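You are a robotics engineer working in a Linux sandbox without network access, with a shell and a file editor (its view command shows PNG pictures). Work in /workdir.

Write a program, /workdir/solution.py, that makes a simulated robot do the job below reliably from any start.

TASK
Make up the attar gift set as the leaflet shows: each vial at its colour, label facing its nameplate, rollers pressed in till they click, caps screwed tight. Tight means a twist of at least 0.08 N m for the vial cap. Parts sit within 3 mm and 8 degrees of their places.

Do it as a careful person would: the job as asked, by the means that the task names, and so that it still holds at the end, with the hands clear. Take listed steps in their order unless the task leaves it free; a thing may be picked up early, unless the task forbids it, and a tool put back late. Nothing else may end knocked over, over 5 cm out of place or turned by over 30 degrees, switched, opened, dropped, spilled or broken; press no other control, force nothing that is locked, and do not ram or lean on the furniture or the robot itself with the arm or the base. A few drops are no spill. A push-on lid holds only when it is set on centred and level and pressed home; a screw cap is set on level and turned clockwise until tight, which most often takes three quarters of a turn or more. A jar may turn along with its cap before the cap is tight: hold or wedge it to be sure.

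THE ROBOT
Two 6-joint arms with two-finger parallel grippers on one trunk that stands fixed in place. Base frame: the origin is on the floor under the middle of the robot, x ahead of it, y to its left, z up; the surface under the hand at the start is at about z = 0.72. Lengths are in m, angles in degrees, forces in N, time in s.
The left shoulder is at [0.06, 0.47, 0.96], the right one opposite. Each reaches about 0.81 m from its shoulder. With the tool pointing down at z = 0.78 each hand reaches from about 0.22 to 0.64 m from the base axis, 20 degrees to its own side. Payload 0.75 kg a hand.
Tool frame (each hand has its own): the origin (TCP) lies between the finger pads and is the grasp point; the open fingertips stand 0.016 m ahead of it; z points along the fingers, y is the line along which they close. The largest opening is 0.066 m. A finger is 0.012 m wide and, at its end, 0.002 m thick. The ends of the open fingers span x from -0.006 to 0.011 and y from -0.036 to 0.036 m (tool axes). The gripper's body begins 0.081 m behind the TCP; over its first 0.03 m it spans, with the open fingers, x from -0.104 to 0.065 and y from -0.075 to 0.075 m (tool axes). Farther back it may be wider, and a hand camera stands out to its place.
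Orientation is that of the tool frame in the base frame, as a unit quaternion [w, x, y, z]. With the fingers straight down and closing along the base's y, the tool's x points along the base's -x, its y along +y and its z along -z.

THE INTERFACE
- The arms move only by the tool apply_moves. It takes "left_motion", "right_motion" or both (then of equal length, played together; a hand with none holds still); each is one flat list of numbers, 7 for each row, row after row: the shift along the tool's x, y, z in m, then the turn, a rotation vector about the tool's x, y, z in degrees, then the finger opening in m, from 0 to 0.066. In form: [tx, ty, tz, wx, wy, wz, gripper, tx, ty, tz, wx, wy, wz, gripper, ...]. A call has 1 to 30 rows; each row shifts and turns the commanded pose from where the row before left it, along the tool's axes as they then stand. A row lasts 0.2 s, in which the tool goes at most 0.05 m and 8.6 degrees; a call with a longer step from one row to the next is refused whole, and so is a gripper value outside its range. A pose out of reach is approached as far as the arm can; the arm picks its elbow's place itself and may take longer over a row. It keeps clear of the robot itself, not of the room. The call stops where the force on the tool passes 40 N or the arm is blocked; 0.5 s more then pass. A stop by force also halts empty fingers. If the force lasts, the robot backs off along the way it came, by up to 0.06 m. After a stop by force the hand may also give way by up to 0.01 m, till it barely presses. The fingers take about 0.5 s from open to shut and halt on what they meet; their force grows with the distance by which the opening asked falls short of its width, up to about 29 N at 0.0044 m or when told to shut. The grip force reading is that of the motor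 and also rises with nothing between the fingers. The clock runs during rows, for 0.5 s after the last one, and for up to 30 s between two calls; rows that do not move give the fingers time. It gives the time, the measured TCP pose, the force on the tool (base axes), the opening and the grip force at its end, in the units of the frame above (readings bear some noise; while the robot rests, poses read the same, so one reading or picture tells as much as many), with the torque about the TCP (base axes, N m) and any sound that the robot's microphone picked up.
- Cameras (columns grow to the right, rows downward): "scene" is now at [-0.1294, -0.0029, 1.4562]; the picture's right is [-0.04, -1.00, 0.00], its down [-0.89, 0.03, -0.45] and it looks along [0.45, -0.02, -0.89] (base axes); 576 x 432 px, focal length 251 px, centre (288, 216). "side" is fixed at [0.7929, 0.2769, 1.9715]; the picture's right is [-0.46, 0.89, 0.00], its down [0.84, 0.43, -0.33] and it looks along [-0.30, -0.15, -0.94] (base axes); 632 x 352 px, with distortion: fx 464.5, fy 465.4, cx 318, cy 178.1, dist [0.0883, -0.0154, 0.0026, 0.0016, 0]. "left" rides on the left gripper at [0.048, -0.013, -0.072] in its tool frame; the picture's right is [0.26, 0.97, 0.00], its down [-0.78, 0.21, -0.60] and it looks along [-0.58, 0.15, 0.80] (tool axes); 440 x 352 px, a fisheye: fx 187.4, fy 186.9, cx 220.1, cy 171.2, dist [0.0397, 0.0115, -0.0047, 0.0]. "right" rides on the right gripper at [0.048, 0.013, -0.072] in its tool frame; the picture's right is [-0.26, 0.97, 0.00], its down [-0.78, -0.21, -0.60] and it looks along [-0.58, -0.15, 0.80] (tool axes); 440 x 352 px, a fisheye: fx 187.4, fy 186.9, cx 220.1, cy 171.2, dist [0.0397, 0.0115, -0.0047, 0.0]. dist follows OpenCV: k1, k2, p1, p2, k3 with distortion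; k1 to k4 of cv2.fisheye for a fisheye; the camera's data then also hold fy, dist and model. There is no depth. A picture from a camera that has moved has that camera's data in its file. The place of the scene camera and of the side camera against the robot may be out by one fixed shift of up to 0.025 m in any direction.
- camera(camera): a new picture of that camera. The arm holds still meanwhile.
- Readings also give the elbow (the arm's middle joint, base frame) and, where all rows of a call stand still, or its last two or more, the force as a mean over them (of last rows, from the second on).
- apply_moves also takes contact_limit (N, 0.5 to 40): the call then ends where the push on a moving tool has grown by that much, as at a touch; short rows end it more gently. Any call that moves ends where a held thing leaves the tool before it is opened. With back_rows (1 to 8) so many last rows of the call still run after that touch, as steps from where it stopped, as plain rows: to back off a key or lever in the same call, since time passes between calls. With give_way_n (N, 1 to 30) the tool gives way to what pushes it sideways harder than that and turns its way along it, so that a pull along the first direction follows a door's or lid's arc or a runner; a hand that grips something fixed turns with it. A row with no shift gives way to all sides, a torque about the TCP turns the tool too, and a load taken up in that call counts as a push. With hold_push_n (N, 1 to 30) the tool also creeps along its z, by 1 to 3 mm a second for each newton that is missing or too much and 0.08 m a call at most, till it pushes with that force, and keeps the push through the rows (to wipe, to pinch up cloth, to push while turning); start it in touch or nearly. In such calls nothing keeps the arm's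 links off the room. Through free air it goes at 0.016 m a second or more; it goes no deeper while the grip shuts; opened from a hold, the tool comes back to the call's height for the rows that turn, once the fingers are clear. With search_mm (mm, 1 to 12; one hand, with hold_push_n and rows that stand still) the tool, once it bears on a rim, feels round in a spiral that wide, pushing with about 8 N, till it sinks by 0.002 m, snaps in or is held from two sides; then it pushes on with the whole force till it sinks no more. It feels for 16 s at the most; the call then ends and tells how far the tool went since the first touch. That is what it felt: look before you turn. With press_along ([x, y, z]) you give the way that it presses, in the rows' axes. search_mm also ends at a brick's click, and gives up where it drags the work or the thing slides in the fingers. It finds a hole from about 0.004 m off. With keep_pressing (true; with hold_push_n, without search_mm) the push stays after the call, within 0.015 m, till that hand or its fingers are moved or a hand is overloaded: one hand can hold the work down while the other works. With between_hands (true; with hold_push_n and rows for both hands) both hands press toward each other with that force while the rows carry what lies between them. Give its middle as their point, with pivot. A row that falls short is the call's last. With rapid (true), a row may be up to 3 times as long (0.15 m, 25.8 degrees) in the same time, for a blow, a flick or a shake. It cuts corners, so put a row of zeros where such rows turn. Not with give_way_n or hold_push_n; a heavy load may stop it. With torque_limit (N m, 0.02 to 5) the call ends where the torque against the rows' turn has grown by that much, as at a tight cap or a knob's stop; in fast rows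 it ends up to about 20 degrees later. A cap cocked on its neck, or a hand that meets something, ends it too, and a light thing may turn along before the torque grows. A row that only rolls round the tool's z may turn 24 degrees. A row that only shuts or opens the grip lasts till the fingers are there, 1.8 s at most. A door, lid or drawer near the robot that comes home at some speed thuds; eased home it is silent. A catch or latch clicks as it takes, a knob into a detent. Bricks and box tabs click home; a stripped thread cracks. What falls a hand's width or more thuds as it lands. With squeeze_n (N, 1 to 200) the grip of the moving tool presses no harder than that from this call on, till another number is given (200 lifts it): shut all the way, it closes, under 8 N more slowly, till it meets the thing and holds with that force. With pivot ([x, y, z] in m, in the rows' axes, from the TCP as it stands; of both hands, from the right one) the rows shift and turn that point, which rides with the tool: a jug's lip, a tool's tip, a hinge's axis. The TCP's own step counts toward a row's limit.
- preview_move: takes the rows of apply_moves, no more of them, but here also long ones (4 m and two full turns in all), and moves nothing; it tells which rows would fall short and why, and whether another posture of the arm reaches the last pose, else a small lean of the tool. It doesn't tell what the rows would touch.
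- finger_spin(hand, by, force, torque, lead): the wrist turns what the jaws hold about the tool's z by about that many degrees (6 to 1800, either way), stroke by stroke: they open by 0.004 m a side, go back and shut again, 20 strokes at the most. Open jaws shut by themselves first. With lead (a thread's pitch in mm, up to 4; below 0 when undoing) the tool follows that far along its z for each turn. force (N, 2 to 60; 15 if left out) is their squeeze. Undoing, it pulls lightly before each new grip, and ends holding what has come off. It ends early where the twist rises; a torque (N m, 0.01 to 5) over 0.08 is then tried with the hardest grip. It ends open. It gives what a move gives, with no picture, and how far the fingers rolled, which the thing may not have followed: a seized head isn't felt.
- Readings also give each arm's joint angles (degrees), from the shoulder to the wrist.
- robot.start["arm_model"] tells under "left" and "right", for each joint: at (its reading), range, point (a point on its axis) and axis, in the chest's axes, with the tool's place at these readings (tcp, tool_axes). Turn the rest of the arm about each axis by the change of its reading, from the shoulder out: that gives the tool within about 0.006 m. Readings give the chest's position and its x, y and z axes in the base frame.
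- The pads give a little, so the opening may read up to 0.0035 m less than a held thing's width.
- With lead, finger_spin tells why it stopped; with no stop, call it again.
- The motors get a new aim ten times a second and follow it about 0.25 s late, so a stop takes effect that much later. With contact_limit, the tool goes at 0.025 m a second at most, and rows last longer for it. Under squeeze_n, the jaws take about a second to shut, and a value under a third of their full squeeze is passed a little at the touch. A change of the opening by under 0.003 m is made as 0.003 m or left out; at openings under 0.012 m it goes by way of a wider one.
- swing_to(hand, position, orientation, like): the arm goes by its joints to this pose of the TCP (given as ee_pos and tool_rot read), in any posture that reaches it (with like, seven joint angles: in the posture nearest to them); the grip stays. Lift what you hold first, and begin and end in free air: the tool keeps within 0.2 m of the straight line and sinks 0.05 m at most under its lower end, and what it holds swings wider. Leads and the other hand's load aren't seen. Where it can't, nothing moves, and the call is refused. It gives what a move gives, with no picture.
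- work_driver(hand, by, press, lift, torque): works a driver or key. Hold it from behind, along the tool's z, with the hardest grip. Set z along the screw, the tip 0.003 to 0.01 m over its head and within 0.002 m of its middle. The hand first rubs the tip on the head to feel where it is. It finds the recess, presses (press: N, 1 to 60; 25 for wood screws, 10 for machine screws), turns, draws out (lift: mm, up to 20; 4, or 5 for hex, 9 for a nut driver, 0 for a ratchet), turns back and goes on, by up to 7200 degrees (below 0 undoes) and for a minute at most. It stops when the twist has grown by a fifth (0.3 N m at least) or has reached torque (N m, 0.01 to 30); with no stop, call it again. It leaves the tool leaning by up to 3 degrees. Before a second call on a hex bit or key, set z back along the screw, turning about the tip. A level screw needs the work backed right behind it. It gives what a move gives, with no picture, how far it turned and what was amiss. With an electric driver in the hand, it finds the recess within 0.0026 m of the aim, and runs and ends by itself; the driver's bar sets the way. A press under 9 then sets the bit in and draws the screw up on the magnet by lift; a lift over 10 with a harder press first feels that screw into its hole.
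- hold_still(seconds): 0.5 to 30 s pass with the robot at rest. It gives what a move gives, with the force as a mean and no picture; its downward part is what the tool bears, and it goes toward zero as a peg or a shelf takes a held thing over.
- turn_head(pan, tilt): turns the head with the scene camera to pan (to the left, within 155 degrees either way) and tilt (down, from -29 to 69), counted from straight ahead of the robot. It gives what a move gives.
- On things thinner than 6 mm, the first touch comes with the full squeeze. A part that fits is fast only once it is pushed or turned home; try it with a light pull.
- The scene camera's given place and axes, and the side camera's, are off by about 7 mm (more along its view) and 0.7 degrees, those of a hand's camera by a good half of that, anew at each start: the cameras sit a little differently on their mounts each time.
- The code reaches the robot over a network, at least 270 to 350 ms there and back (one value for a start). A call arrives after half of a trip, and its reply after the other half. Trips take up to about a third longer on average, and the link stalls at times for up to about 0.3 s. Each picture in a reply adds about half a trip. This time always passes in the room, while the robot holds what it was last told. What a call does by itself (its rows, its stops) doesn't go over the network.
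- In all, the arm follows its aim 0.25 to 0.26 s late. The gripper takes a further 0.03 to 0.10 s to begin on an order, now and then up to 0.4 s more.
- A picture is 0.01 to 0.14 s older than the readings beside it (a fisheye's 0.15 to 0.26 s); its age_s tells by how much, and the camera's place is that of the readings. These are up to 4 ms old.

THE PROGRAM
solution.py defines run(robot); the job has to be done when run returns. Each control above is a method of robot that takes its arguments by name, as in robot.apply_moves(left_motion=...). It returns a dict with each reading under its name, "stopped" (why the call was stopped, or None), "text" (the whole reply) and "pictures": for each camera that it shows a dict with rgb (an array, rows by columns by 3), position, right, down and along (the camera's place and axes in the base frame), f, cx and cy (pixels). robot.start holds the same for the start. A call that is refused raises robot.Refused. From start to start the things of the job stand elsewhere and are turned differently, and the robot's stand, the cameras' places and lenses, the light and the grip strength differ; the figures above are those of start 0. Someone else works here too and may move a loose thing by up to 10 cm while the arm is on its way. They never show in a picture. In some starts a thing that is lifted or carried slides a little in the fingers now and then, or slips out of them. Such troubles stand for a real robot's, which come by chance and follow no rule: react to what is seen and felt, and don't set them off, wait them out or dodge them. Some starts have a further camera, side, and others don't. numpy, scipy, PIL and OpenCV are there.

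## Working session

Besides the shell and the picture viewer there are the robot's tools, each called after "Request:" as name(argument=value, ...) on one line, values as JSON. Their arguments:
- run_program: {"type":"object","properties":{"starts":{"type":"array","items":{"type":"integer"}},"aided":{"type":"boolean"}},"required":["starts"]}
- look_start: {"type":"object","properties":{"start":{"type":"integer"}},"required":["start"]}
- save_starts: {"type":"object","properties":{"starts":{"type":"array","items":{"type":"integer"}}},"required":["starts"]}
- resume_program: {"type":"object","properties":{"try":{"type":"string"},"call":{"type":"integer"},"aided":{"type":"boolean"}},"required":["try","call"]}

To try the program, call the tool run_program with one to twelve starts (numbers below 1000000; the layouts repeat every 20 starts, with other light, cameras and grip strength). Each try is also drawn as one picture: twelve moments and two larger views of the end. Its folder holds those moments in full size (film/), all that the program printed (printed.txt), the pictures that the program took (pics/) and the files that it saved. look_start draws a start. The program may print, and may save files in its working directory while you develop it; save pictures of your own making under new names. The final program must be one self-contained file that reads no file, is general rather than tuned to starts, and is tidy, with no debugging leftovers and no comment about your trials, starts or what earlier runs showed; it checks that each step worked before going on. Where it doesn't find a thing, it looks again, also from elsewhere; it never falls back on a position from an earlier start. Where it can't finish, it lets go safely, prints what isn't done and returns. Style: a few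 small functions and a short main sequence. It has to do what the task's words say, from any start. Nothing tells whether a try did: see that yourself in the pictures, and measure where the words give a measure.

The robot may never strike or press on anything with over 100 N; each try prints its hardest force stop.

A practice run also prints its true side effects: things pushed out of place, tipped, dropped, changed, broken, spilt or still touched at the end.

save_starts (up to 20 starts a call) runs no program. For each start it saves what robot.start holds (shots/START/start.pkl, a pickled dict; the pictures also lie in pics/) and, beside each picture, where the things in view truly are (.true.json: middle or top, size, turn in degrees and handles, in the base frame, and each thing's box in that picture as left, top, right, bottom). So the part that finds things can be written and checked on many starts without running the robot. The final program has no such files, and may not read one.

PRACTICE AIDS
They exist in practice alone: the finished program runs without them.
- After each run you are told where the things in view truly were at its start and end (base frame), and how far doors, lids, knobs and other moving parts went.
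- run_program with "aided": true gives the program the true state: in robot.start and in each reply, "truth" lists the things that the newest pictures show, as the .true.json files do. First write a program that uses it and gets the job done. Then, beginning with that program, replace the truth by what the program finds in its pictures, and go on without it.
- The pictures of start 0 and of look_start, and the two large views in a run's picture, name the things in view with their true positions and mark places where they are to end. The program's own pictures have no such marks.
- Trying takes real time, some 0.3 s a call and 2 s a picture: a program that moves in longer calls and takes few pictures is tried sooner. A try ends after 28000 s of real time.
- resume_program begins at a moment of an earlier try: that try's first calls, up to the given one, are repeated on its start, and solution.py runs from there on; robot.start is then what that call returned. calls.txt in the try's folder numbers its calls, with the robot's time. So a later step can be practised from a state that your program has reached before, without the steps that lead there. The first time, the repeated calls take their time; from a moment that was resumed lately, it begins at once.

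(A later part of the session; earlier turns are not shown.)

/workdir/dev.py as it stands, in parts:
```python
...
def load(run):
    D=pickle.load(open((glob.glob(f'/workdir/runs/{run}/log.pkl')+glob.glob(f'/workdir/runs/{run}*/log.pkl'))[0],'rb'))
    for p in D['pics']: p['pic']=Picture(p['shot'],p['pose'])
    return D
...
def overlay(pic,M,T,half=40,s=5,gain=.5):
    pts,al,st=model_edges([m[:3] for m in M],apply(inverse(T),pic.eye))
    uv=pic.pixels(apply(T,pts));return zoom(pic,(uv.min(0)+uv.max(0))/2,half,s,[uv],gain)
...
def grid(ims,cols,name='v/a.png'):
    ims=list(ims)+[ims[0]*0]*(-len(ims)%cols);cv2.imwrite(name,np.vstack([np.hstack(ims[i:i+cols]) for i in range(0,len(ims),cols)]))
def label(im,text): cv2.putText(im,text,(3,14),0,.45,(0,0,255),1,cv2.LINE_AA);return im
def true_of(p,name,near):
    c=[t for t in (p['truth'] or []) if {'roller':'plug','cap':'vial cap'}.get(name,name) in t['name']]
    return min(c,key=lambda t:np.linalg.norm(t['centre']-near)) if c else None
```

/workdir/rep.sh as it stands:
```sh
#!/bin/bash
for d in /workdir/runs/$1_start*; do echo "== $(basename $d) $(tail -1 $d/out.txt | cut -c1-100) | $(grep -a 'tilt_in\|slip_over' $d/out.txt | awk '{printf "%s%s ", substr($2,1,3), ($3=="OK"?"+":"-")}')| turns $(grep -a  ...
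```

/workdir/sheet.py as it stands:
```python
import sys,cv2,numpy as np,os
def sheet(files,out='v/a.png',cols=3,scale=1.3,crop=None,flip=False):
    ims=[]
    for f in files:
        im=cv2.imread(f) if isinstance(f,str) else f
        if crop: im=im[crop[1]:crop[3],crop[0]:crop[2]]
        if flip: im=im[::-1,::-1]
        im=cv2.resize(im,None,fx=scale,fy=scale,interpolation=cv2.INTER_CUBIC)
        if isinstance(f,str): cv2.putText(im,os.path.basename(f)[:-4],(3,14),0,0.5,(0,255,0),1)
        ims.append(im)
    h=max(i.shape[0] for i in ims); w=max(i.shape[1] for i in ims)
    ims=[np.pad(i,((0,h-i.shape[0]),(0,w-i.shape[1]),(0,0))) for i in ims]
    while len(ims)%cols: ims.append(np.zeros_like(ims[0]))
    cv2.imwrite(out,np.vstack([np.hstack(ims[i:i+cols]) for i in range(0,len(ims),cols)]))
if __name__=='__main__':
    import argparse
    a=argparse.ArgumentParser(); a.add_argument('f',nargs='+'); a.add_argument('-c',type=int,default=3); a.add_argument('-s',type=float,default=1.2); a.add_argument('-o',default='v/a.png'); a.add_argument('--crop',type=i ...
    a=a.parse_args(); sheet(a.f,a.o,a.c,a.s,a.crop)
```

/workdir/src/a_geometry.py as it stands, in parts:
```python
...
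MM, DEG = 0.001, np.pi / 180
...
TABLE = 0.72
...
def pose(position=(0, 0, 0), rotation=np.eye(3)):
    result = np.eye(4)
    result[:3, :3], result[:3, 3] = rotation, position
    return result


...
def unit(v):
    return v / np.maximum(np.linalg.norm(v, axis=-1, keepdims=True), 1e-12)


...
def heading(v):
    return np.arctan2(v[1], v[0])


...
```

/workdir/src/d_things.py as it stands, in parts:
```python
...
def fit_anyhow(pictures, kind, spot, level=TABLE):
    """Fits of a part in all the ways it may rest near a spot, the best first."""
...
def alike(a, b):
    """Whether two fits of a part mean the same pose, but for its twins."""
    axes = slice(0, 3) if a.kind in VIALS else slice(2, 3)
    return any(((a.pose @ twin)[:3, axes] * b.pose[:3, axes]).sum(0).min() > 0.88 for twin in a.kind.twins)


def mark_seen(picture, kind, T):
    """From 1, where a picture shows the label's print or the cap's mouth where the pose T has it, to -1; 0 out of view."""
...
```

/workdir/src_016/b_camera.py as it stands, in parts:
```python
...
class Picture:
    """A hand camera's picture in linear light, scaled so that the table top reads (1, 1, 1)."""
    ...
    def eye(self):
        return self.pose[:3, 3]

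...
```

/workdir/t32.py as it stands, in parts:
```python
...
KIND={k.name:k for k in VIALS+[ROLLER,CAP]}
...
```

```bash
cd /workdir; cat harness.py exp.py dev.py; cat exp_full.py; ls runs | tail -50; df -h /workdir | tail -1
```

```text
# ---------------------------------------------------------------- development harness
import pickle, contextlib, traceback, time
np.set_printoptions(precision=2, suppress=True, linewidth=200)
LOG = []
U6 = np.repeat([1e3, 57.296], 3)
class Spy:
    def __init__(s, robot):
        s._r = robot; s.start = robot.start; s.Refused = robot.Refused; s.n = 0; s.truth = {}
    def __getattr__(s, name):
        def call(**kw):
            r = getattr(s._r, name)(**kw); s.n += 1; s.last = r
            extra = [l for l in r['text'].split('\n') if not l.startswith(('t:', 'left_', 'right_', 'chest', 'head', 'left joints', 'right joints'))]
            if name != 'camera' and (extra or r.get('stopped')): print('  [%d %s]' % (s.n, name), r.get('t'), r.get('stopped'), extra)
            LOG.append(('call', s.n, name, kw, {k: v for k, v in r.items() if k != 'pictures'}))
            return r
        return call
_look = Arm.look
PICS = []; BENCH = []
def look(s, tag=''):
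    import sys
    p = _look(s); p.tag = tag = tag or sys._getframe(1).f_code.co_name + '<' + sys._getframe(2).f_code.co_name
    shot = s.robot.last['pictures'][s.hand]
    PICS.append(dict(n=s.robot.n, tag=tag, hand=s.hand, shot=shot, pose=p.pose, tool=s.tool, readings=s.readings, gap=s.gap, truth=s.robot.last.get('truth'),
                     tools={a.hand: (a.tool, a.gap) for a in ARMS}, held=s.held, kind=s.part and s.part.kind.name,
                     stand=BENCH and BENCH[0].stand, stage=BENCH and list(BENCH[0].stage.values())))
    return p
Arm.look = look
ARMS = []
_init = Arm.__init__
def init(s, *a):
    _init(s, *a); ARMS.append(s)
Arm.__init__ = init
def run(robot):
    with open('out.txt', 'w') as f, contextlib.redirect_stdout(f):
        try: main(Spy(robot))
        except Exception: traceback.print_exc(file=f)
    pickle.dump(dict(log=LOG, pics=PICS, cal={a.hand: (a.offset, a.mount, a.mount_error) for a in ARMS}), open('log.pkl', 'wb'))
    print(open("out.txt").read()[-150:])
def start_key(robot): return tuple(np.round(np.r_[robot.start['left_ee_pos'], robot.start['right_ee_pos']], 4))
def quat(T): return [float(v) for v in np.roll(Rotation.from_matrix(T[:3, :3]).as_quat(), 1)]
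def truths(robot):
    seen = {}
    for t in list(robot.start.get('truth') or []) + [t for p in PICS for t in (p['truth'] or [])]:
        seen[t['name'], round(t['centre'][0], 2), round(t['centre'][1], 2)] = t
    return list(seen.values())
def calibrated(robot, arms):
    import os
    name = '/workdir/cal/%s.pkl' % '_'.join('%.4f' % v for v in start_key(robot))
    if os.path.exists(name):
        stand, cal, TT = pickle.load(open(name, 'rb'))
        for a in arms: a.offset, a.mount, a.mount_error = cal[a.hand]
        for a in arms[::-1]: park(a)
    else:
        stand, views = calibrate(arms); TT = truths(robot)
        print(np.array([v.error for v in views]))
        pickle.dump((stand, {a.hand: (a.offset, a.mount, a.mount_error) for a in arms}, TT), open('cal_' + os.path.basename(name), 'wb'))
    print('stand', to_vector(stand) * U6, 'calls', robot.n)
    for a in arms: print(a.offset / DEG, a.mount_error * U6)
    t = [t for t in TT if 'stand' in t['name']][0]
    return stand, TT, stand @ inverse(level_pose(*t['centre'][:2], t['yaw'] * DEG, STAND_TOP))
def st(arm,tag,target=None):
    r=arm.reply;h=arm.hand
    print(tag,'n',arm.robot.n,'t',r['t'],'p',arm.tool[:3,3]*1e3,'miss',None if target is None else arm.miss(target)*U6,'gap',arm.gap,'gf',r[h+'_finger_force'],'F',r[h+'_contact_force'],'M',r[h+'_wrist_torque'],'lag',(arm.command-arm.readings)/DEG,'sag',arm.sag/DEG)
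def resync(arm): arm.command=arm.readings+arm.sag
def truth_now(arm,name,near=None,tag=''):
    arm.look(tag); c=[t for t in PICS[-1]['truth'] if name in t['name']]
    if near is not None: c.sort(key=lambda t:np.linalg.norm(np.array(t['centre'][:2])-near[:2]))
    print('   truth',tag,c[:1] and (c[0]['name'],c[0]['centre'],c[0]['yaw'],c[0]['tilt'],c[0]['foot_top_z']))
    return c[0] if c else None
def goto(arm,T,tag,**k):
    arm.line(T);n=arm.robot.n;ok=arm.settle(T,**k);st(arm,tag+' %s/%d'%(ok,arm.robot.n-n),T)
def layout_of(robot):
    for s in range(20):
        if start_key(robot)==tuple(np.round(np.r_[[(st:=pickle.load(open('/workdir/shots/%d/start.pkl'%s,'rb')))['left_ee_pos'],st['right_ee_pos']]].ravel(),4)): return s

def ck_name(r): return 'ck_%s.pkl' % '_'.join('%.4f' % v for v in np.r_[r['t'], r['left_ee_pos'], r['right_ee_pos']])
KINDS = {k.name: k for k in VIALS + [ROLLER, CAP]}
def checkpoint(bench, extra, tag):
    robot = bench.arms[0].robot; robot.hold_still(seconds=0.5)
    extra = dict(extra, n=robot.n + extra.get('n0', 0))
    pk = lambda p: (p.kind.name, p.pose, p.score)
    d = {k: v for k, v in vars(bench).items() if k not in ('arms', 'parts', 'stage')}
    pickle.dump((d, [{k: v for k, v in vars(a).items() if k not in ('robot', 'reply', 'part')} for a in bench.arms], [pk(p) for p in bench.parts],
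                 {v.name: b for v, b in bench.stage.items()}, extra), open(ck_name(robot.last), 'wb'))
    print('CHECKPOINT', tag, 'call', robot.n + extra.get('n0', 0), 't', robot.last['t'])
def restore(bench):
    import os
    import glob
    r = bench.arms[0].robot.start; key = lambda n: np.array([float(v) for v in n.split('ck_')[1][:-4].split('_')])
    if r['t'] < 1: return None
    gap, name = min((np.linalg.norm((key(n) - key(ck_name(r))) * [1e-4, 1, 1, 1, 1, 1, 1]), n) for n in glob.glob('/workdir/cal/ck_*'))
    print('restore', gap, name, r['t'])
    d, arms, parts, built, extra = pickle.load(open(name, 'rb')); un = lambda p: Part(KINDS[p[0]], *p[1:])
    vars(bench).update(d); bench.parts = [un(p) for p in parts]; bench.stage = {KINDS[k]: (b if isinstance(b, int) else (0, 1, 3, 4)[len(b)]) for k, b in built.items()}
    for a, v in zip(bench.arms, arms): vars(a).update(v)
    return extra
def truth_of(name, near):
    c = [t for t in (PICS[-1]['truth'] or []) if name in t['name'] and (name != 'roller' or 'plug' in t['name'])]
    c.sort(key=lambda t: np.linalg.norm(np.array(t['centre']) - near))
    return c[0] if c else None
def compare(tag, name, T, length):
    mid = apply(T, (0, 0, length / 2)); t = truth_of(name, mid)
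    print('   %s %s n%d est %s tilt %.0f yaw %.0f' % (tag, name, PICS[-1]['n'], mid * 1e3, np.arccos(np.clip(T[2, 2], -1, 1)) / DEG, heading(T[:, 0] if T[2, 2] > .7 else T[:, 2]) / DEG),
          t and 'true-est %s tilt %s yaw %s' % ((np.array(t['centre']) - mid) * 1e3, t['tilt'], t['yaw']))
def spy(name, after):
    f = globals()[name]
    def g(*a, **k):
        r = f(*a, **k); after(r, *a, **k); return r
    globals()[name] = g
def show_carry(c, *a):
    if c: g = c.grasp.pose; print('PLAN', a[1].kind.name if len(a) > 1 else 'stand', c.arm.hand, 'final' if c.final else 'stage', 'pitch %.0f cost %.1f' % (np.arccos(np.clip(-g[2, 2], -1, 1)) / DEG, c.cost), 'ends' if abs(g[2, 1]) > .5 else '', c.start[:3, 3], c.end[:3, 3], 'cam z %.2f %.2f' % ((c.start @ g)[2, 0], (c.end @ g)[2, 0]))
spy('plan_carry', show_carry); spy('plan_stand', show_carry)
spy('find_in_hand', lambda r, arm, *a: compare('held', arm.part.kind.name, arm.tool @ arm.held, arm.part.kind.length))
spy('fit_stand', lambda r, bench, *a: compare('fit', 'stand', bench.stand, -.024))
_letgo = let_go
def let_go(arm):
    part, T = arm.part, arm.part and arm.tool @ arm.held; _letgo(arm)
    if part and part.kind is not STAND_KIND: arm.look('released'); compare('released', part.kind.name, T, part.kind.length)
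_fo = fit_outline
def fit_outline(*a, **k):
    import sys
    r = _fo(*a, **k); who = sys._getframe(1).f_code.co_name
    if who not in ('fit_resting', 'search_stand', '<listcomp>', 'calibrate', 'find_on_axis') or sys._getframe(2).f_code.co_name == 'pick_up': print('   fit', who, 'score %.2f count %d' % (r.score, r.count), to_vector(inverse(a[2]) @ r.pose) * U6)
    return r
_insp = Bench.inspect
def inspect(s, part, *a):
    r = _insp(s, part, *a); compare('inspected(%d, %.2f)' % (len(r), part.score), part.kind.name, part.pose, part.kind.length); return r
Bench.inspect = inspect
def begin(robot):
    bench = Bench(robot); BENCH.append(bench); extra = restore(bench)
    if extra is not None: extra['n0'] = extra.get('n', 0)
    if extra is None:
        bench.stand, TT, fix = calibrated(robot, bench.arms); extra = dict(fix=fix)
        bench.survey(); print('survey', ['%s %.2f %s' % (p.kind.name, p.score, p.middle[:2]) for p in bench.parts], bench.front)
        checkpoint(bench, extra, 'survey')
    return bench, extra


spy('find_on_axis', lambda r, pic, pieces, T, *a: print('   axis n%d' % PICS[-1]['n'], {id(NECK): 'neck', id(ROLLER_TOP): 'roller', id(CAP_TOP): 'cap'}[id(pieces)], 'score %.2f' % r[1], (r[0] - T)[:2, 3] * 1e3))
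AIM = []
_move = move
def move(arm, T, stride=0.012, touching=False):
    _move(arm, T, stride, touching)
    if AIM and touching:
        rim, edge = AIM[0]; d = (apply(arm.tool @ arm.held, edge) - apply(rim, edge)) * 1e3; out = unit(rim[:3, :3] @ edge) if edge.any() else rim[:3, 0]
        print('      n%d edge out %.1f side %.1f z %.1f' % (arm.robot.n, d @ out, d @ np.cross(UP, out), d[2]), 'Fz', arm.reply[arm.hand + '_contact_force'][2])
def aimed(name):
    f = globals()[name]
    def g(arm, rim, *a):
        AIM[:] = [(rim, a[0] if a else np.zeros(3))]
        try: r = f(arm, rim, *a); print('   ', name, arm.part.kind.name, 'OK' if r else 'MISSED'); return r
        finally: AIM.clear()
    globals()[name] = g
aimed('tilt_in'); aimed('slip_over')
def show_turn(r, bench, arm, vial):
    c, v, s = (truth_of(n, arm.tool[:3, 3]) or {} for n in ('vial cap', 'attar vial', 'stand'))
    print('   turned n%d %.0f' % (arm.robot.n, r / DEG), 'before: cap', c.get('centre'), c.get('yaw'), c.get('tilt'), 'vial', v.get('centre'), v.get('yaw'), 'stand', s.get('centre'), s.get('yaw'), 'tool', arm.tool[:3, 3] * 1e3)
spy('turn_cap', show_turn)
def work(bench, extra, until=TIGHT):
    troubles, lost = 0, False
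    while min(bench.stage.values()) < until and troubles < 8:
        try:
            if lost: free_hands(bench); look_around(bench); print('survey', ['%s %.2f %s' % (p.kind.name, p.score, p.middle[:2]) for p in bench.parts])
            lost = False; next_step(bench)
            checkpoint(bench, extra, ''.join(map(str, bench.stage.values())))
        except Trouble as e:
            print('TROUBLE n%d' % (bench.arms[0].robot.n + extra.get('n0', 0)), e); troubles += 1; lost = True
    free_hands(bench)
    for arm in bench.arms: park(arm)
    print('END', list(bench.stage.values()), 'troubles', troubles)
def main(robot):
    global STRIDE
    bench, extra = begin(robot)
    for arm in bench.arms:
        bench.use(arm); sg = 1 if arm.hand == 'left' else -1
        for lean, turn, cam, p in ((55, 30, True, (0.33, -0.05 * sg, 0.85)), (65, -50, True, (0.38, 0.03 * sg, 0.85)), (0, 0, False, (0.33, 0.03 * sg, 0.85))):
            p = np.array(p); T = leaning(p, heading(p - SHOULDER[arm.hand]) + turn * DEG, lean * DEG, cam)
            if reachable(arm.hand, T) is None: print('no'); continue
            out = unit((p - SHOULDER[arm.hand]) * [1, 1, 0]); aside = 0.004 * (out + np.cross(UP, out))
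            tip = apply(inverse(T), apply(T, PADS) - (0.0125 if lean else 0.038) * UP); goal = apply(T, tip)
            print(arm.hand, lean, solve_joints(arm.hand, T) / DEG)
            for variant, STRIDE in (('on', 0.004), ('again', 0.004), ('on', 0.002), ('again', 0.002)):
                travel(arm, shifted(T, 0.04 * UP + 0.03 * aside / 0.004), bench.blocks()); arm.line(shifted(T, 0.012 * UP))
                h, errors = 0.004, []
                for k in range(4):
                    miss = goal + h * UP - apply(arm.tool, tip); errors.append(miss * 1e3)
                    if k and np.hypot(*miss[:2]) < 0.3 * MM: break
                    arm.glide(0.024 * UP + aside + miss, -aside - 0.008 * UP, -0.016 * UP)
                miss = goal - apply(arm.tool, tip)
                if variant == 'on': arm.glide(miss * UP)
                else: arm.glide(0.024 * UP + aside + miss, -aside - 0.008 * UP, -0.016 * UP)
                at = (goal - apply(arm.tool, tip)) * 1e3; arm.glide(-0.005 * UP)
                print('  ', variant, STRIDE, 'lat', np.array([np.hypot(*e[:2]) for e in errors]), 'rim', at, 'deep', (goal - apply(arm.tool, tip)) * 1e3, 'rot', arm.miss(T)[3:] / DEG)
import glob,pickle,sys
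for _f in sorted(glob.glob('/workdir/src/[a-y]_*.py')): exec(compile(open(_f).read(),_f,'exec'))
from sheet import sheet
np.set_printoptions(precision=2,suppress=True,linewidth=200)
def given_pose(p):
    U,_,V=np.linalg.svd(np.column_stack([p['right'],p['down'],p['along']])); return pose(p['position'],U@V)
def show(pic,gain=0.55): return (np.clip(pic.light*gain,0,1)**(1/2.2)*255).astype(np.uint8)[:,:,::-1].copy()
def draw(im,uv,s,col=(0,0,255),off=(0,0)):
    for u in np.asarray(uv).reshape(-1,2): cv2.circle(im,(int(((u[0]-off[0]+.5)*s-.5)*16),int(((u[1]-off[1]+.5)*s-.5)*16)),14,col,-1,cv2.LINE_AA,4)
def zoom(pic,centre,half=50,s=4,pts=(),gain=0.55):
    c=np.round(centre).astype(int);off=c-half
    im=np.pad(show(pic,gain),((400,400),(400,400),(0,0)));o=np.clip(off+400,0,[im.shape[1]-2*half,im.shape[0]-2*half]);im=im[o[1]:o[1]+2*half,o[0]:o[0]+2*half]
    im=cv2.resize(im,None,fx=s,fy=s,interpolation=cv2.INTER_CUBIC)
    for k,uv in enumerate(pts): draw(im,uv,s,[(255,0,0),(0,0,255),(0,160,0),(255,0,255)][k%4],off)
    return im
def load(run):
    D=pickle.load(open((glob.glob(f'/workdir/runs/{run}/log.pkl')+glob.glob(f'/workdir/runs/{run}*/log.pkl'))[0],'rb'))
    for p in D['pics']: p['pic']=Picture(p['shot'],p['pose'])
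    return D
def raw(p): return p['shot']['rgb'][:,:,::-1].copy()
U6=np.repeat([1e3,57.296],3)
def plane(pic,T,u=(-20,20),v=(-5,65),s=8,gain=.5,grid=5):
    """picture laid on the x-z plane of T (mm), with a grid"""
    U,V=np.meshgrid(np.arange(u[0],u[1],1/s),np.arange(v[1],v[0],-1/s))
    im=lookup(show(pic,gain),pic.pixels(apply(T,np.dstack([U,0*U,V])*MM)),cv2.INTER_CUBIC).copy()
    for a in range(int(np.ceil(u[0]/grid))*grid,u[1],grid):
        for b in range(int(np.ceil(v[0]/grid))*grid,v[1],grid):
            cv2.circle(im,(int((a-u[0])*s),int((v[1]-b)*s)),1 if (a%10 or b%10) else 2,(255,0,0) if a and b else (0,0,255),-1)
    return im
def facing(T,eye):
    e=apply(inverse(T),eye);return T@pose((0,0,0),rot_z(heading(e)+np.pi/2))
def poly_dist(pic,corners,pts):
    """signed pixel distance of pts from a convex piece's outline"""
    ring=silhouette(corners,pic.eye)-pic.eye
    inward=unit(np.cross(ring,np.roll(ring,-1,0)))
    return -(unit(pic.rays(pts))@inward.T).min(1)*pic.focal[0]
def fit_shape(sets,make,p0,psig,sigma=(3,3,.05,.1,.1,5),reaches=(3,2,2,2),view_sigma=0.4):
    """sets: list of (pictures,T). returns params, poses"""
    p=np.array(p0,float);Ts=[T for _,T in sets];nv=sum(len(s[0]) for s in sets);sh=np.zeros((nv,2))
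    for reach in reaches:
        obs=[];M=make(p);v=0
        for k,(pics,_) in enumerate(sets):
            for pic in pics:
                eye=apply(inverse(Ts[k]),pic.eye)
                for m,piece in enumerate(M):
                    pts,al=outline(piece[0],eye);keep=np.ones(len(pts),bool)
                    for o in M:
                        if o is not piece and o[2] and piece[2]: keep&=~covered(pts,o[0],eye,.004)
                    if len(piece)>3: keep&=piece[3](pts,eye)
                    if keep.sum()<2: continue
                    e,n,f,_=find_edges(pic,apply(Ts[k],pts[keep]),al[keep]@Ts[k][:3,:3].T,np.tile(piece[1],(keep.sum(),1)),reach)
                    if f.any(): obs.append((k,v,pic,m,e[f]))
                v+=1
        sg=np.array(sigma)*np.repeat([MM,DEG],3)
        def res(x):
            M=make(x[:len(p)]);TT=[Ts[k]@from_vector(x[len(p)+6*k:][:6]*sg) for k in range(len(sets))];S=x[len(p)+6*len(sets):].reshape(-1,2)
            return np.concatenate([poly_dist(pic,apply(TT[k],M[m][0]),e+S[v]) for k,v,pic,m,e in obs]+[(x[:len(p)]-p0)/psig*.3,x[len(p):len(p)+6*len(sets)]*.3,S.ravel()/view_sigma*.3*3])
        r=least_squares(res,np.r_[p,np.zeros(6*len(sets)),sh.ravel()],loss='soft_l1',f_scale=.3,max_nfev=12,diff_step=None,x_scale=1.0)
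        p=r.x[:len(p)];Ts=[Ts[k]@from_vector(r.x[len(p)+6*k:][:6]*sg) for k in range(len(sets))];sh=r.x[len(p)+6*len(sets):].reshape(-1,2)
        print(p,'med',np.median(abs(r.fun)).round(3),len(r.fun))
    return p,Ts
def overlay(pic,M,T,half=40,s=5,gain=.5):
    pts,al,st=model_edges([m[:3] for m in M],apply(inverse(T),pic.eye))
    uv=pic.pixels(apply(T,pts));return zoom(pic,(uv.min(0)+uv.max(0))/2,half,s,[uv],gain)
def lying(c,yaw,length): 
    return pose(c,rot_z(yaw)@rot_y(np.pi/2))@pose((0,0,-length/2))
def recal(D):
    for p in D['pics']:
        o,m,e=D['cal'][p['hand']];p['pic'].pose=forward(p['hand'],p['readings']+o)@m@from_vector(e)
    return D
DS=(0,1,2,3,5,6,7,9,12,15,16,19)
def data(s):
    D=pickle.load(open(f'runs/009_start{s}/log.pkl','rb'));parts,fix,stand=pickle.load(open(f'runs/009_start{s}/parts.pkl','rb'))
    P=[p for p in D['pics'] if p['tag']]
    for p in P: p['pic']=Picture(p['shot'],p['pose'])
    return P,parts,fix,stand
def grid(ims,cols,name='v/a.png'):
    ims=list(ims)+[ims[0]*0]*(-len(ims)%cols);cv2.imwrite(name,np.vstack([np.hstack(ims[i:i+cols]) for i in range(0,len(ims),cols)]))
def label(im,text): cv2.putText(im,text,(3,14),0,.45,(0,0,255),1,cv2.LINE_AA);return im
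def true_of(p,name,near):
    c=[t for t in (p['truth'] or []) if {'roller':'plug','cap':'vial cap'}.get(name,name) in t['name']]
    return min(c,key=lambda t:np.linalg.norm(t['centre']-near)) if c else None
def main(robot):
    bench, extra = begin(robot)
    if not bench.built[VIALS[0]]:
        attempt(bench, place_stand)
        for vial in VIALS: attempt(bench, seat_vial, vial)
        checkpoint(bench, extra, 'vials')
    for vial in VIALS:
        attempt(bench, set_roller, vial); press_roller(bench, vial)
    checkpoint(bench, extra, 'rollers')
    for vial in VIALS: attempt(bench, set_cap, vial)
    checkpoint(bench, extra, 'caps')
008_start7
009_start0
009_start1
009_start12
009_start15
009_start16
009_start19
009_start2
009_start3
009_start5
009_start6
009_start7
009_start9
010_start0
010_start4
010_start7
010_start9
011_start0
011_start3
011_start6
011_start9
012_start0
013_start0
014_start0
015_start6
016_start0
016_start3
016_start4
016_start9
017_start0
018_start0
019_start0
020_start0
021_start0
022_start1
022_start12
022_start2
022_start3
022_start4
022_start5
022_start6
022_start7
023_start1
024_start1
025_start1
026_start1
027_start1
028_start1
029_start1
030_start1
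/dev/vda        252G  4.1G   78G   6% /
```

```bash
cd /workdir; ./rep.sh 022; ls runs/022_start4 runs/022_start4/film | head -40; cat t32.py t33.py
```

```text
== 022_start1 END [3, 3, 1] troubles 8 | ros+ jas+ khu+ rol- rol- rol- rol+ rol+ | turns 
TROUBLE n133 the stand is not where it was seen
TROUBLE n236 the roller is not where it was seen
TROUBLE n428 the roller is not where it was seen
TROUBLE n466 the roller is not where it was seen
TROUBLE n505 the roller is not where it was seen
TROUBLE n545 the roller is not where it was seen
TROUBLE n580 the roller is not where it was seen
TROUBLE n614 the roller is not where it was seen
== 022_start12 END [3, 2, 1] troubles 8 | ros- ros+ jas+ khu- khu- khu+ rol+ rol+ rol+ | turns 
TROUBLE n271 no roller stands in the rose vial
TROUBLE n314 the roller is not where it was seen
TROUBLE n421 the roller is not where it was seen
TROUBLE n460 the roller is not where it was seen
TROUBLE n495 the roller is not where it was seen
TROUBLE n530 the roller is not where it was seen
TROUBLE n639 the roller did not click into the jasmine vial
TROUBLE n681 the roller did not click into the jasmine vial
== 022_start2 END [0, 0, 0] troubles 8 | | turns 
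TROUBLE n62 the rose is not where it was seen
TROUBLE n107 the rose is not where it was seen
TROUBLE n151 the rose is not where it was seen
TROUBLE n195 the rose is not where it was seen
TROUBLE n239 the rose is not where it was seen
TROUBLE n284 the rose is not where it was seen
TROUBLE n328 the rose is not where it was seen
TROUBLE n373 the rose is not where it was seen
== 022_start3 END [1, 1, 0] troubles 8 | ros+ jas- jas- jas- jas+ | turns 
TROUBLE n40 the hand was stopped or lost what it held
TROUBLE n227 the arm was stopped on its way
TROUBLE n268 the khus is not where it was seen
TROUBLE n309 the hand was stopped or lost what it held
TROUBLE n346 the khus cannot be brought to its place
TROUBLE n383 the khus cannot be brought to its place
TROUBLE n420 the khus cannot be brought to its place
TROUBLE n457 the khus cannot be brought to its place
== 022_start4 END [5, 5, 5] troubles 4 | ros+ jas+ khu- khu- khu- khu- khu+ rol- rol- rol- rol- rol+ rol+ rol+ cap+ cap+ cap+ | turns 150 150 150 150 150 141 10 149 150 149 150 150 144 4 150 149 150 149 149 149 10 17 
TROUBLE n180 the stand is not where it was seen
TROUBLE n279 the khus has shifted in the fingers
TROUBLE n433 the roller does not find the rose vial's neck
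TROUBLE n921 the cap is not where it was seen
== 022_start5 END [1, 1, 1] troubles 8 | ros+ jas+ khu+ | turns 
TROUBLE n106 the stand is not where it was seen
TROUBLE n227 the roller is not where it was seen
TROUBLE n266 the roller is not where it was seen
TROUBLE n305 the roller is not where it was seen
TROUBLE n342 the roller is not where it was seen
TROUBLE n381 the roller is not where it was seen
TROUBLE n420 the roller is not where it was seen
TROUBLE n459 the roller is not where it was seen
== 022_start6 END [3, 1, 1] troubles 8 | ros+ jas+ khu+ rol- rol- rol- rol- rol+ rol- rol- rol- rol- | turns 
TROUBLE n92 the jasmine is not where it was seen
TROUBLE n204 the roller is not where it was seen
TROUBLE n303 the roller does not find the rose vial's neck
TROUBLE n350 the roller is not where it was seen
TROUBLE n490 the roller does not find the jasmine vial's neck
TROUBLE n537 the roller is not where it was seen
TROUBLE n572 the roller is not where it was seen
TROUBLE n605 the roller is not where it was seen
== 022_start7 END [2, 1, 1] troubles 8 | ros+ jas+ khu- khu+ rol- rol- rol- rol+ | turns 
TROUBLE n291 the roller did not click into the rose vial
TROUBLE n338 the roller did not click into the rose vial
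TROUBLE n382 the roller did not click into the rose vial
TROUBLE n427 the roller did not click into the rose vial
TROUBLE n471 the roller did not click into the rose vial
TROUBLE n518 the roller did not click into the rose vial
TROUBLE n562 the roller did not click into the rose vial
TROUBLE n609 the roller did not click into the rose vial
runs/022_start4:
calls.txt
ck_1076.9000_0.3644_-0.0015_0.8469_0.3853_-0.4695_0.9778.pkl
ck_1099.7000_0.3463_-0.0034_0.8645_0.3853_-0.4695_0.9778.pkl
ck_1155.3000_0.3396_0.0477_0.8410_0.3852_-0.4695_0.9778.pkl
ck_1178.3000_0.3201_0.0423_0.8646_0.3851_-0.4695_0.9778.pkl
ck_1241.8000_0.3836_-0.0496_0.8657_0.3850_-0.4695_0.9778.pkl
ck_1417.9000_0.3975_0.4621_0.9799_0.3746_-0.0618_0.8580.pkl
ck_1466.4000_0.3620_-0.0015_0.8575_0.3929_-0.4700_0.9814.pkl
ck_157.1000_0.3955_0.4625_0.9814_0.3660_-0.0661_0.8175.pkl
ck_1639.3000_0.4016_0.4621_0.9801_0.3519_-0.0083_0.8513.pkl
ck_1778.8000_0.3381_0.0479_0.8584_0.3928_-0.4700_0.9752.pkl
ck_1963.9000_0.3275_0.0412_0.8588_0.3930_-0.4701_0.9757.pkl
ck_220.1000_0.3952_0.4627_0.9813_0.3400_-0.0240_0.8192.pkl
ck_54.2000_0.3975_0.4625_0.9801_0.3050_-0.1910_0.8976.pkl
ck_635.5000_0.3183_0.0525_0.8179_0.3897_-0.4750_0.9809.pkl
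ck_938.3000_0.3872_-0.0439_0.8459_0.3858_-0.4704_0.9761.pkl
ck_965.5000_0.4020_0.4620_0.9815_0.3710_-0.0612_0.8590.pkl
film
film.png
log.pkl
out.txt
pics
printed.txt
solution.py

runs/022_start4/film:
00_0s.png
01_54s.png
02_105s.png
03_186s.png
04_300s.png
05_464s.png
06_714s.png
07_882s.png
08_1089s.png
09_1343s.png
10_1657s.png
11_1968s.png
from dev import *
import os
KIND={k.name:k for k in VIALS+[ROLLER,CAP]}
def gather(runs,tags,name):
    if os.path.exists(name): return pickle.load(open(name,'rb'))
    out=[]
    for run in runs:
        D=pickle.load(open(f'runs/{run}/log.pkl','rb'))
        for p in D['pics']:
            if p['tag'].startswith(tags): out.append(dict(p,run=run))
    pickle.dump(out,open(name,'wb'));return out
R22=['022_start%d'%s for s in (1,3,4,5,6,7,12)]
if __name__=='__main__':
  P=gather(R22,('seat_vial',),'v/heldv.pkl')
  for p in P: p['pic']=Picture(p['shot'],p['pose'])
  first={}
  for i,p in enumerate(P):
    if i==0 or P[i-1]['run']!=p['run'] or P[i-1]['kind']!=p['kind'] or p['n']-P[i-1]['n']>40: h0=p['held']
    p['h0']=h0
  ring=[(c+[0,0,.06],s,False) for c,s,_ in NECK]
  def trial(tag,make,sigma,slides,reaches=(5,3,2,2),show=False):
    E=[];ims=[]
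    for p in P:
        kind=KIND[p['kind']];M=make(kind);tool=p['tool']
        pieces=[(apply(p['h0'],c)-PADS,s,o) for c,s,o in M]
        fits=[fit_outline([p['pic']],pieces,shifted(tool@pose(PADS),-s*MM*UP),sigma,reaches) for s in slides]
        f=max(fits,key=lambda f:f.score);T=f.pose@pose(-PADS)@p['h0'];mid=apply(T,(0,0,.03));t=true_of(p,p['kind'],mid)
        e=(t['centre']-mid)*1e3;rel=np.zeros(2)*np.nan
        ts=true_of(p,'stand',mid)
        if np.linalg.norm(mid[:2]-p['stand'][:2,3])<.07:
            if 'fs' not in p: p['fs']=max([fit_outline([p['pic']],STAND,level_pose(*p['stand'][:2,3],ts['yaw']*DEG,STAND_TOP)@level_pose(x*MM,y*MM,0),(4,4,.5,.3,.3,3),(5,3,2,2),[apply(T,1.15*kind.hull)]) for x in (-5,0,5) for y in(-5,0,5)],key=lambda f:f.count)
            fs=p['fs']
            if fs.score>.6: rel=e[:2]-(ts['centre'][:2]-fs.pose[:2,3])*1e3
        E.append([*rel,e[2],np.arccos(min(T[2,2],1))/DEG-t['tilt'],f.score])
        if show: print(p['run'],p['n'],p['kind'],np.array(E[-1]),t['tilt']);ims.append(label(overlay(p['pic'],M,T,62,2,gain=.4),'%s n%d %.2f dz %.1f'%(p['run'][9:],p['n'],f.score,e[2])))
    E=np.array(E);print(tag,'mean',np.nanmean(E,0),'sd',np.nanstd(E,0),'max',np.nanmax(abs(E-np.nanmedian(E,0)),0),'min score %.2f'%E[:,4].min())
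    return E,ims
  S=(1.5,.3,1.5,.7,3,.7);SL=(0,2,4,6,8)
  E,ims=trial('ring+neck',lambda k:k.pieces+ring,S,SL,show=True)
  grid([ims[i] for i in np.argsort(-abs(E[:,2]-.5)-abs(E[:,3])/2)[:15]],5)
from t32 import *
P=gather(R22,('sight_neck',),'v/heldr.pkl')
for i,p in enumerate(P):
    p['pic']=Picture(p['shot'],p['pose'])
    if i==0 or P[i-1]['run']!=p['run'] or p['n']-P[i-1]['n']>22: h0=p['held'];p['first']=True
    p['h0']=h0
    T=p['tool']@h0;v=true_of(p,'attar vial',T[:3,3]+.04*unit(p['tool'][:3,2]*[1,1,0]));p['v']=v
    vial=[k for k in VIALS if k.name in v['name']][0]
    B=p['stand']@pose((POCKET_X[vial.name]*MM,0,NECK_TOP if p['kind']=='roller' else ROLLER_HOME))
    p['neck'],p['ns']=find_on_axis(p['pic'],NECK if p['kind']=='roller' else ROLLER_TOP,B,2)
def trial(tag,M,sigma,slides,reaches=(5,3,2,2),show=False,kindname='roller',lam=0):
    E=[]
    for p in P:
        if p['kind']!=kindname: continue
        kind=KIND[p['kind']];tool=p['tool']
        pieces=[(apply(p['h0'],c)-PADS,s,o) for c,s,o in M];st=tool@pose(PADS)
        fits=[fit_outline([p['pic']],pieces,shifted(st,-s*MM*UP),sigma,reaches) for s in slides]
        f=max(fits,key=lambda f:f.score-lam*abs(f.pose[2,3]-st[2,3])*1e3);T=f.pose@pose(-PADS)@p['h0'];mid=apply(T,(0,0,kind.length/2));t=true_of(p,p['kind'],mid)
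        e=(t['centre']-mid)*1e3;rel=e[:2]-(p['v']['centre'][:2]-p['neck'][:2,3])*1e3;fw=unit(tool[:3,2]*[1,1,0])[:2]
        E.append([rel@fw,rel@[-fw[1],fw[0]],e[2],np.arccos(min(T[2,2],1))/DEG-t['tilt'],f.score])
        if show: print(p['run'],p['n'],'F' if 'first' in p else ' ',np.array(E[-1]),t['tilt'],'slide %.1f neck %.2f'%((st[2,3]-f.pose[2,3])*1e3,p['ns']),'raw dz %.1f'%((t['centre'][2]-apply(tool@p['h0'],(0,0,kind.length/2))[2])*1e3))
    E=np.array(E);print(tag,'mean',np.nanmean(E,0),'sd',np.nanstd(E,0),'max',np.nanmax(abs(E-np.nanmedian(E,0)),0),'min score %.2f'%E[:,4].min())
trial('old',ROLLER_TOP,(.8,.4,.3,.3,1.2,.3),(0,))
trial('wide',ROLLER_TOP,(1.5,.3,1.5,.5,1.5,.5),(0,2,4,6),show=True)
trial('wide lam',ROLLER_TOP,(1.5,.3,1.5,.5,1.5,.5),(0,2,4,6),lam=.03)
trial('disc',ROLLER_TOP[:1],(1.5,.3,1.5,.5,1.5,.5),(0,2,4,6))
trial('all',ROLLER_TOP+[(ROLLER.pieces[1][0],ANY,False)],(1.5,.3,1.5,.5,4,.5),(0,2,4,6))
trial('cap',CAP_TOP,(1.5,.3,1.5,.5,1.5,.5),(0,2,4,6),kindname='cap',show=True)
```

View /workdir/start0/pics/000_scene.png

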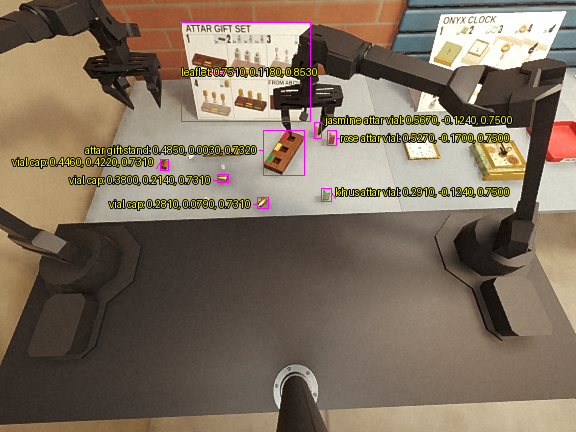

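```bash
cd /workdir; cat > t34.py <<'E'
from t32 import *
for s,n in ((1,236),(1,428),(5,227),(2,62),(6,92),(4,921),(6,204),(12,314),(3,268)):
    D=pickle.load(open(f'runs/022_start{s}/log.pkl','rb'))
    P=[p for p in D['pics'] if p['n']<=n and p['tag'].startswith('look_at<inspect')]
    k=len(P)-1
    while k>0 and P[k]['n']-P[k-1]['n']<=3: k-=1
    P=P[k:]
    print(s,n,[p['n'] for p in P])
    pickle.dump(P,open(f'v/insp_{s}_{n}.pkl','wb'))
    del D
E
python t34.py; for s in 1 5 2 6; do grep -a "survey" runs/022_start$s/out.txt | head -3 | cut -c1-420; done
```

```text
1 236 [234, 236]
1 428 [422, 424, 426, 428]
5 227 [221, 223, 225, 227]
2 62 [49, 51, 54, 56, 58, 60, 62]
6 92 [84, 86, 89, 92]
4 921 [917, 919, 921]
6 204 [202, 204]
12 314 [308, 310, 312, 314]
3 268 [260, 262, 264, 266, 268]
survey ['cap 0.94 [0.3 0.2]', 'cap 0.85 [0.36 0.33]', 'khus 0.82 [ 0.47 -0.18]', 'cap 0.80 [0.27 0.04]', 'rose 0.76 [ 0.51 -0.1 ]', 'jasmine 0.63 [ 0.46 -0.23]', 'roller 0.63 [0.66 0.07]', 'roller 0.57 [0.6  0.07]', 'roller 0.55 [0.37 0.17]', 'roller 0.54 [0.57 0.2 ]', 'roller 0.46 [0.65 0.04]', 'roller 0.41 [0.66 0.09]'] 0.222
CHECKPOINT survey call 28 t 58.6
survey ['cap 0.95 [0.3 0.2]', 'cap 0.89 [0.27 0.04]', 'khus 0.87 [ 0.45 -0.12]', 'cap 0.86 [0.36 0.33]', 'roller 0.70 [0.6  0.07]', 'roller 0.53 [0.37 0.17]', 'roller 0.53 [ 0.64 -0.16]', 'roller 0.52 [0.57 0.2 ]', 'roller 0.48 [ 0.65 -0.26]', 'roller 0.43 [ 0.65 -0.1 ]', 'roller 0.39 [ 0.47 -0.08]']
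survey ['cap 0.99 [0.46 0.34]', 'cap 0.94 [0.47 0.27]', 'cap 0.91 [0.6 0.4]', 'rose 0.76 [ 0.5  -0.22]', 'khus 0.72 [ 0.37 -0.1 ]', 'jasmine 0.61 [ 0.57 -0.14]', 'jasmine 0.42 [0.7 0.3]', 'roller 0.67 [0.7  0.18]', 'roller 0.65 [0.6  0.17]', 'roller 0.62 [0.52 0.26]', 'roller 0.62 [0.7  0.23]', 'roller 0.59 [0.31 0.32]', 'roller 0.41 [0.69 0.34]'] 0.276
CHECKPOINT survey call 28 t 56.2
survey ['cap 0.94 [0.46 0.34]', 'cap 0.85 [0.47 0.27]', 'cap 0.82 [0.6 0.4]', 'khus 0.65 [ 0.37 -0.1 ]', 'jasmine 0.60 [ 0.45 -0.  ]', 'roller 0.73 [0.69 0.26]', 'roller 0.73 [0.28 0.12]', 'roller 0.62 [0.69 0.29]', 'roller 0.61 [0.6  0.17]', 'roller 0.49 [0.52 0.26]', 'roller 0.48 [0.3  0.32]']
survey ['cap 0.95 [0.38 0.09]', 'rose 0.91 [ 0.61 -0.15]', 'cap 0.88 [0.41 0.21]', 'khus 0.81 [ 0.34 -0.11]', 'cap 0.75 [0.37 0.14]', 'jasmine 0.54 [ 0.54 -0.14]', 'roller 0.74 [ 0.33 -0.  ]', 'roller 0.71 [0.5  0.24]', 'roller 0.68 [0.52 0.1 ]', 'roller 0.50 [0.67 0.29]'] 0.276
CHECKPOINT survey call 28 t 54.8
survey ['cap 0.91 [0.38 0.09]', 'cap 0.86 [0.41 0.21]', 'rose 0.86 [ 0.61 -0.15]', 'cap 0.85 [0.37 0.14]', 'khus 0.81 [ 0.34 -0.11]', 'jasmine 0.68 [ 0.54 -0.14]', 'roller 0.72 [0.52 0.1 ]', 'roller 0.59 [0.69 0.29]', 'roller 0.51 [0.69 0.23]', 'roller 0.48 [0.69 0.27]', 'roller 0.48 [0.5  0.25]', 'roller 0.46 [0.69 0.21]', 'roller 0.45 [ 0.33 -0.  ]']
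survey ['cap 0.95 [0.35 0.14]', 'cap 0.92 [0.43 0.27]', 'khus 0.73 [ 0.31 -0.12]', 'rose 0.64 [ 0.52 -0.32]', 'jasmine 0.51 [ 0.59 -0.2 ]', 'jasmine 0.47 [0.42 0.14]', 'roller 0.64 [0.55 0.  ]', 'roller 0.52 [0.34 0.08]', 'roller 0.52 [0.39 0.21]', 'roller 0.50 [ 0.61 -0.15]', 'roller 0.47 [ 0.65 -0.15]', 'roller 0.42 [ 0.64 -0.22]'] 0.232
CHECKPOINT survey call 28 t 55.8
survey ['cap 1.00 [0.35 0.14]', 'cap 0.91 [0.43 0.27]', 'cap 0.88 [0.42 0.15]', 'khus 0.76 [ 0.31 -0.12]', 'jasmine 0.61 [ 0.59 -0.2 ]', 'roller 0.73 [0.24 0.  ]', 'roller 0.72 [0.55 0.  ]', 'roller 0.58 [0.68 0.05]', 'roller 0.53 [0.34 0.09]', 'roller 0.53 [0.39 0.2 ]', 'roller 0.53 [0.68 0.03]', 'roller 0.39 [ 0.65 -0.15]']
```

```bash
cd /workdir; diff src_016/d_things.py src/d_things.py; cat layouts.py | head -30; python layouts.py 2>/dev/null | head -60
```

```text
35,36c35,37
< ROLLER = Kind("roller", [(lathe((4.1, 0), (4.9, 8)), DARKER, True), (lathe((6.9, 8), (6.9, 16)), DARKER, True),
<                          (lathe((4, 17), (3, 19), (1, 20.4)), ANY, True)], 0.007, 0.0205,
---
> BALL = lathe((4.7, 16.3), (4.26, 18.3), (3, 19.9), (1.2, 20.85))
> ROLLER = Kind("roller", [(lathe((4.1, 0), (4.9, 8)), DARKER, True), (lathe((7.1, 8), (7.1, 17)), DARKER, True),
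>                          (BALL, ANY, True)], 0.007, 0.021,
38c39
< CAP = Kind("cap", [(lathe((11.2, 0), (11.2, 28), (10.6, 29.4), (9.2, 30)), np.array([-0.3, 0, 1]), True)], 0.0112, 0.030,
---
> CAP = Kind("cap", [(lathe((11.2, 0), (11.2, 27), (10.05, 30)), np.array([-0.3, 0, 1]), True)], 0.0112, 0.030,
44,45c45,46
< BALL = lathe((3, 13.3), (4.2, 16.3), (3.6, 18.4), (2.1, 19.9), (0.5, 20.5))
< ROLLER_TOP = [(lathe((6.9, 16)), ANY, False), (BALL, -DARKER, False)]
---
> ROLLER_TOP = [(lathe((7.2, 17)), DARKER, False), (BALL, -DARKER, False)]
> CAP_TOP = [(lathe((10.05, 30)), ANY, False)]
import json,glob,numpy as np,cv2
from sheet import sheet
def things(s):
    th={}
    for f in sorted(glob.glob(f'/workdir/shots/{s}/pics/*.true.json')):
        for t in json.load(open(f))['things']: th[(t['name'],tuple(t['centre']))]=t
    return list(th.values())
if __name__=='__main__':
    ims=[]
    for s in range(20):
        k=400;im=np.full((int(.62*k),int(.9*k),3),235,np.uint8)
        P=lambda p:(int((0.48-p[1])*k),int((0.78-p[0])*k))
        for y in(.47,-.47):
            cv2.circle(im,P((.06,y)),int(.59*k),(150,150,150),1);cv2.circle(im,P((.06,y)),int(.73*k),(200,200,200),1)
        cv2.line(im,P((.185,.5)),P((.185,-.5)),(0,0,0),2)
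        n={}
        for t in things(s):
            c=np.array(t['centre'][:2]);a=np.radians(t['yaw']);R=np.array([[np.cos(a),-np.sin(a)],[np.sin(a),np.cos(a)]])
            col={'attar gift stand':(30,60,130),'rose attar vial':(0,0,255),'jasmine attar vial':(0,200,220),'khus attar vial':(0,160,0),'roller plug':(255,0,0),'vial cap':(200,0,200),'leaflet':(255,255,255)}.get(t['name'],(120,120,120))
            sx,sy=t['size'][:2]
            if t['tilt']>45: sx=t['size'][2]
            pts=np.array([P(c+R@[i*sx/2,j*sy/2]) for i,j in((-1,-1),(1,-1),(1,1),(-1,1))]);cv2.fillPoly(im,[pts],col)
            if 'attar' in t['name']: cv2.line(im,P(c),P(c+R@[0,-sy*.5-.02]),(0,0,0),1)
            n[t['name']]=n.get(t['name'],0)+1
        cv2.putText(im,f"{s} p{n.get('roller plug')} c{n.get('vial cap')}",(3,14),0,.5,(0,0,0),1);cv2.rectangle(im,(0,0),(im.shape[1]-1,im.shape[0]-1),(0,0,0));ims.append(im)
    sheet(ims,'v/a.png',4,1)
```

```bash
cd /workdir; cat > t35.py <<'E'
from t32 import *
ims=[]
for s,n,k in ((1,236,'roller'),(1,428,'roller'),(5,227,'roller'),(2,62,'rose'),(6,92,'jasmine'),(4,921,'cap'),(6,204,'roller'),(12,314,'roller'),(3,268,'khus')):
    P=pickle.load(open(f'v/insp_{s}_{n}.pkl','rb'))
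    for p in P: p['pic']=Picture(p['shot'],p['pose'])
    pics=[p['pic'] for p in P]
    # aimed spot
    A=np.zeros((3,3));b=np.zeros(3)
    for p in P:
        d=p['tool'][:3,:3]@unit(np.array([-.27,0,1]));M=np.eye(3)-np.outer(d,d);A+=M;b+=M@p['pic'].eye
    d=P[0]['tool'][:3,:3]@unit(np.array([-.27,0,1]));spot=pics[0].eye+d*(TABLE+.01-pics[0].eye[2])/d[2]
    t=min([t for p in P for t in [true_of(p,k,spot)] if t],key=lambda t:np.linalg.norm(t['centre']-spot),default=None)
    print(s,n,k,'spot',spot*1e3,t and (t['centre'],t['yaw'],t['tilt']))
    c=np.array(t['centre']) if t and np.linalg.norm(t['centre']-spot)<.06 else spot
    for m in range(2,len(pics)+1):
        F=fit_anyhow(pics[:m],KIND[k],c)
        print('  ',m,'%.2f'%F[0].score,(F[0].middle-c)*1e3,'tilt %.0f yaw %.0f'%(np.arccos(F[0].pose[2,2])/DEG,heading(F[0].pose[:,2])/DEG),'other %.2f'%max([o.score for o in F if not alike(F[0],o)],default=0),np.array([sum(mark_seen(p,KIND[k],F[0].pose@tw) for p in pics[:m]) for tw in KIND[k].twins]))
    row=[label(overlay(pic,KIND[k].pieces,F[0].pose,40,2),'%d %d'%(s,n)) for pic in pics[:7]]
    ims+=row+[row[0]*0]*(7-len(row))
grid(ims,7)
E
python t35.py
```

```text
1 236 roller spot [397.9   60.34 730.  ] ([0.386, 0.069, 0.727], 149.0, 90)
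   2 0.48 [-1.88  0.63  0.02] tilt 90 yaw 60 other 0.44 [0.]
1 428 roller spot [636.    82.93 730.  ] ([0.572, 0.205, 0.727], -78.0, 90)
   2 0.31 [ 1.41 -1.16 -2.96] tilt 90 yaw -134 other 0.30 [0.]
   3 0.25 [ 3.18 -0.03  0.41] tilt 0 yaw 104 other 0.24 [0.]
   4 0.22 [ 0.79 -3.2  -3.52] tilt 90 yaw -102 other 0.20 [0.]
5 227 roller spot [674.24 286.39 730.  ] ([0.604, 0.164, 0.727], -30.0, 90)
   2 0.30 [ 1.11  3.21 -3.01] tilt 90 yaw 109 other 0.24 [0.]
   3 0.26 [-2.98 -0.3  -2.54] tilt 90 yaw -179 other 0.26 [0.]
   4 0.27 [ 0.79  1.56 -2.27] tilt 90 yaw 94 other 0.22 [0.]
2 62 rose spot [ 643.05 -151.48  730.  ] ([0.613, -0.146, 0.75], -65.0, 0)
   2 0.79 [ 1.96 -2.81 -0.12] tilt 0 yaw -20 other 0.48 [ 0.  0. -1.  0.]
   3 0.72 [ 2.25 -2.39  0.39] tilt 0 yaw 153 other 0.39 [-1.  0. -1.  0.]
   4 0.75 [ 2.3  -2.55  0.05] tilt 0 yaw 144 other 0.40 [-2.  0. -1.  0.]
   5 0.75 [ 2.06 -2.34 -0.2 ] tilt 0 yaw 123 other 0.38 [-2.  0. -1.  0.]
   6 0.74 [ 1.93 -2.57 -0.06] tilt 0 yaw 84 other 0.36 [-2.  0. -1.  0.]
   7 0.72 [ 2.1  -2.79 -0.2 ] tilt 0 yaw 102 other 0.38 [-3.  0. -1.  0.]
6 92 jasmine spot [ 591.59 -173.17  730.  ] ([0.589, -0.197, 0.75], 29.0, 0)
   2 0.39 [ 0.31 -1.    0.24] tilt 0 yaw -46 other 0.39 [ 0.  0. -1.  0.]
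   3 0.52 [ 3.17 -4.05 -0.23] tilt 0 yaw -61 other 0.29 [ 0.  0. -1.  0.]
   4 0.33 [  5.09  -3.76 -19.08] tilt 90 yaw -62 other 0.31 [-1.  0.  0. -4.]
4 921 cap spot [566.87 138.26 730.  ] ([0.56, 0.116, 0.731], -116.0, 90)
   2 0.41 [1.1  6.65 0.7 ] tilt 90 yaw 64 other 0.17 [0. 0.]
   3 0.28 [1.1  6.65 0.7 ] tilt 90 yaw 64 other 0.12 [-1.  0.]
6 204 roller spot [259.72   5.6  730.  ] ([0.336, 0.087, 0.727], -84.0, 90)
   2 0.34 [ 2.4  -0.01 -2.34] tilt 71 yaw -141 other 0.33 [0.]
12 314 roller spot [700.96 139.03 730.  ] ([0.361, -0.073, 0.727], -90.0, 90)
   2 0.34 [-0.16  1.77 -2.63] tilt 71 yaw -85 other 0.32 [0.]
   3 0.33 [5.29 1.38 0.3 ] tilt 0 yaw 20 other 0.27 [0.]
   4 0.29 [-0.03  2.45 -1.89] tilt 71 yaw -92 other 0.29 [0.]
3 268 khus spot [ 366.65 -128.52  730.  ] ([0.369, -0.1, 0.732], -161.0, 90)
   2 0.63 [-2.14 -3.7   0.66] tilt 90 yaw -169 other 0.47 [ 0.  0.  0. -2.]
   3 0.59 [-2.46 -3.71  0.41] tilt 90 yaw -169 other 0.45 [ 0.  0.  1. -3.]
   4 0.51 [-2.82 -2.47  0.19] tilt 90 yaw -171 other 0.37 [ 0.  0.  1. -4.]
   5 0.55 [-2.8  -2.25  0.22] tilt 90 yaw -171 other 0.42 [ 0.  0.  1. -5.]
```

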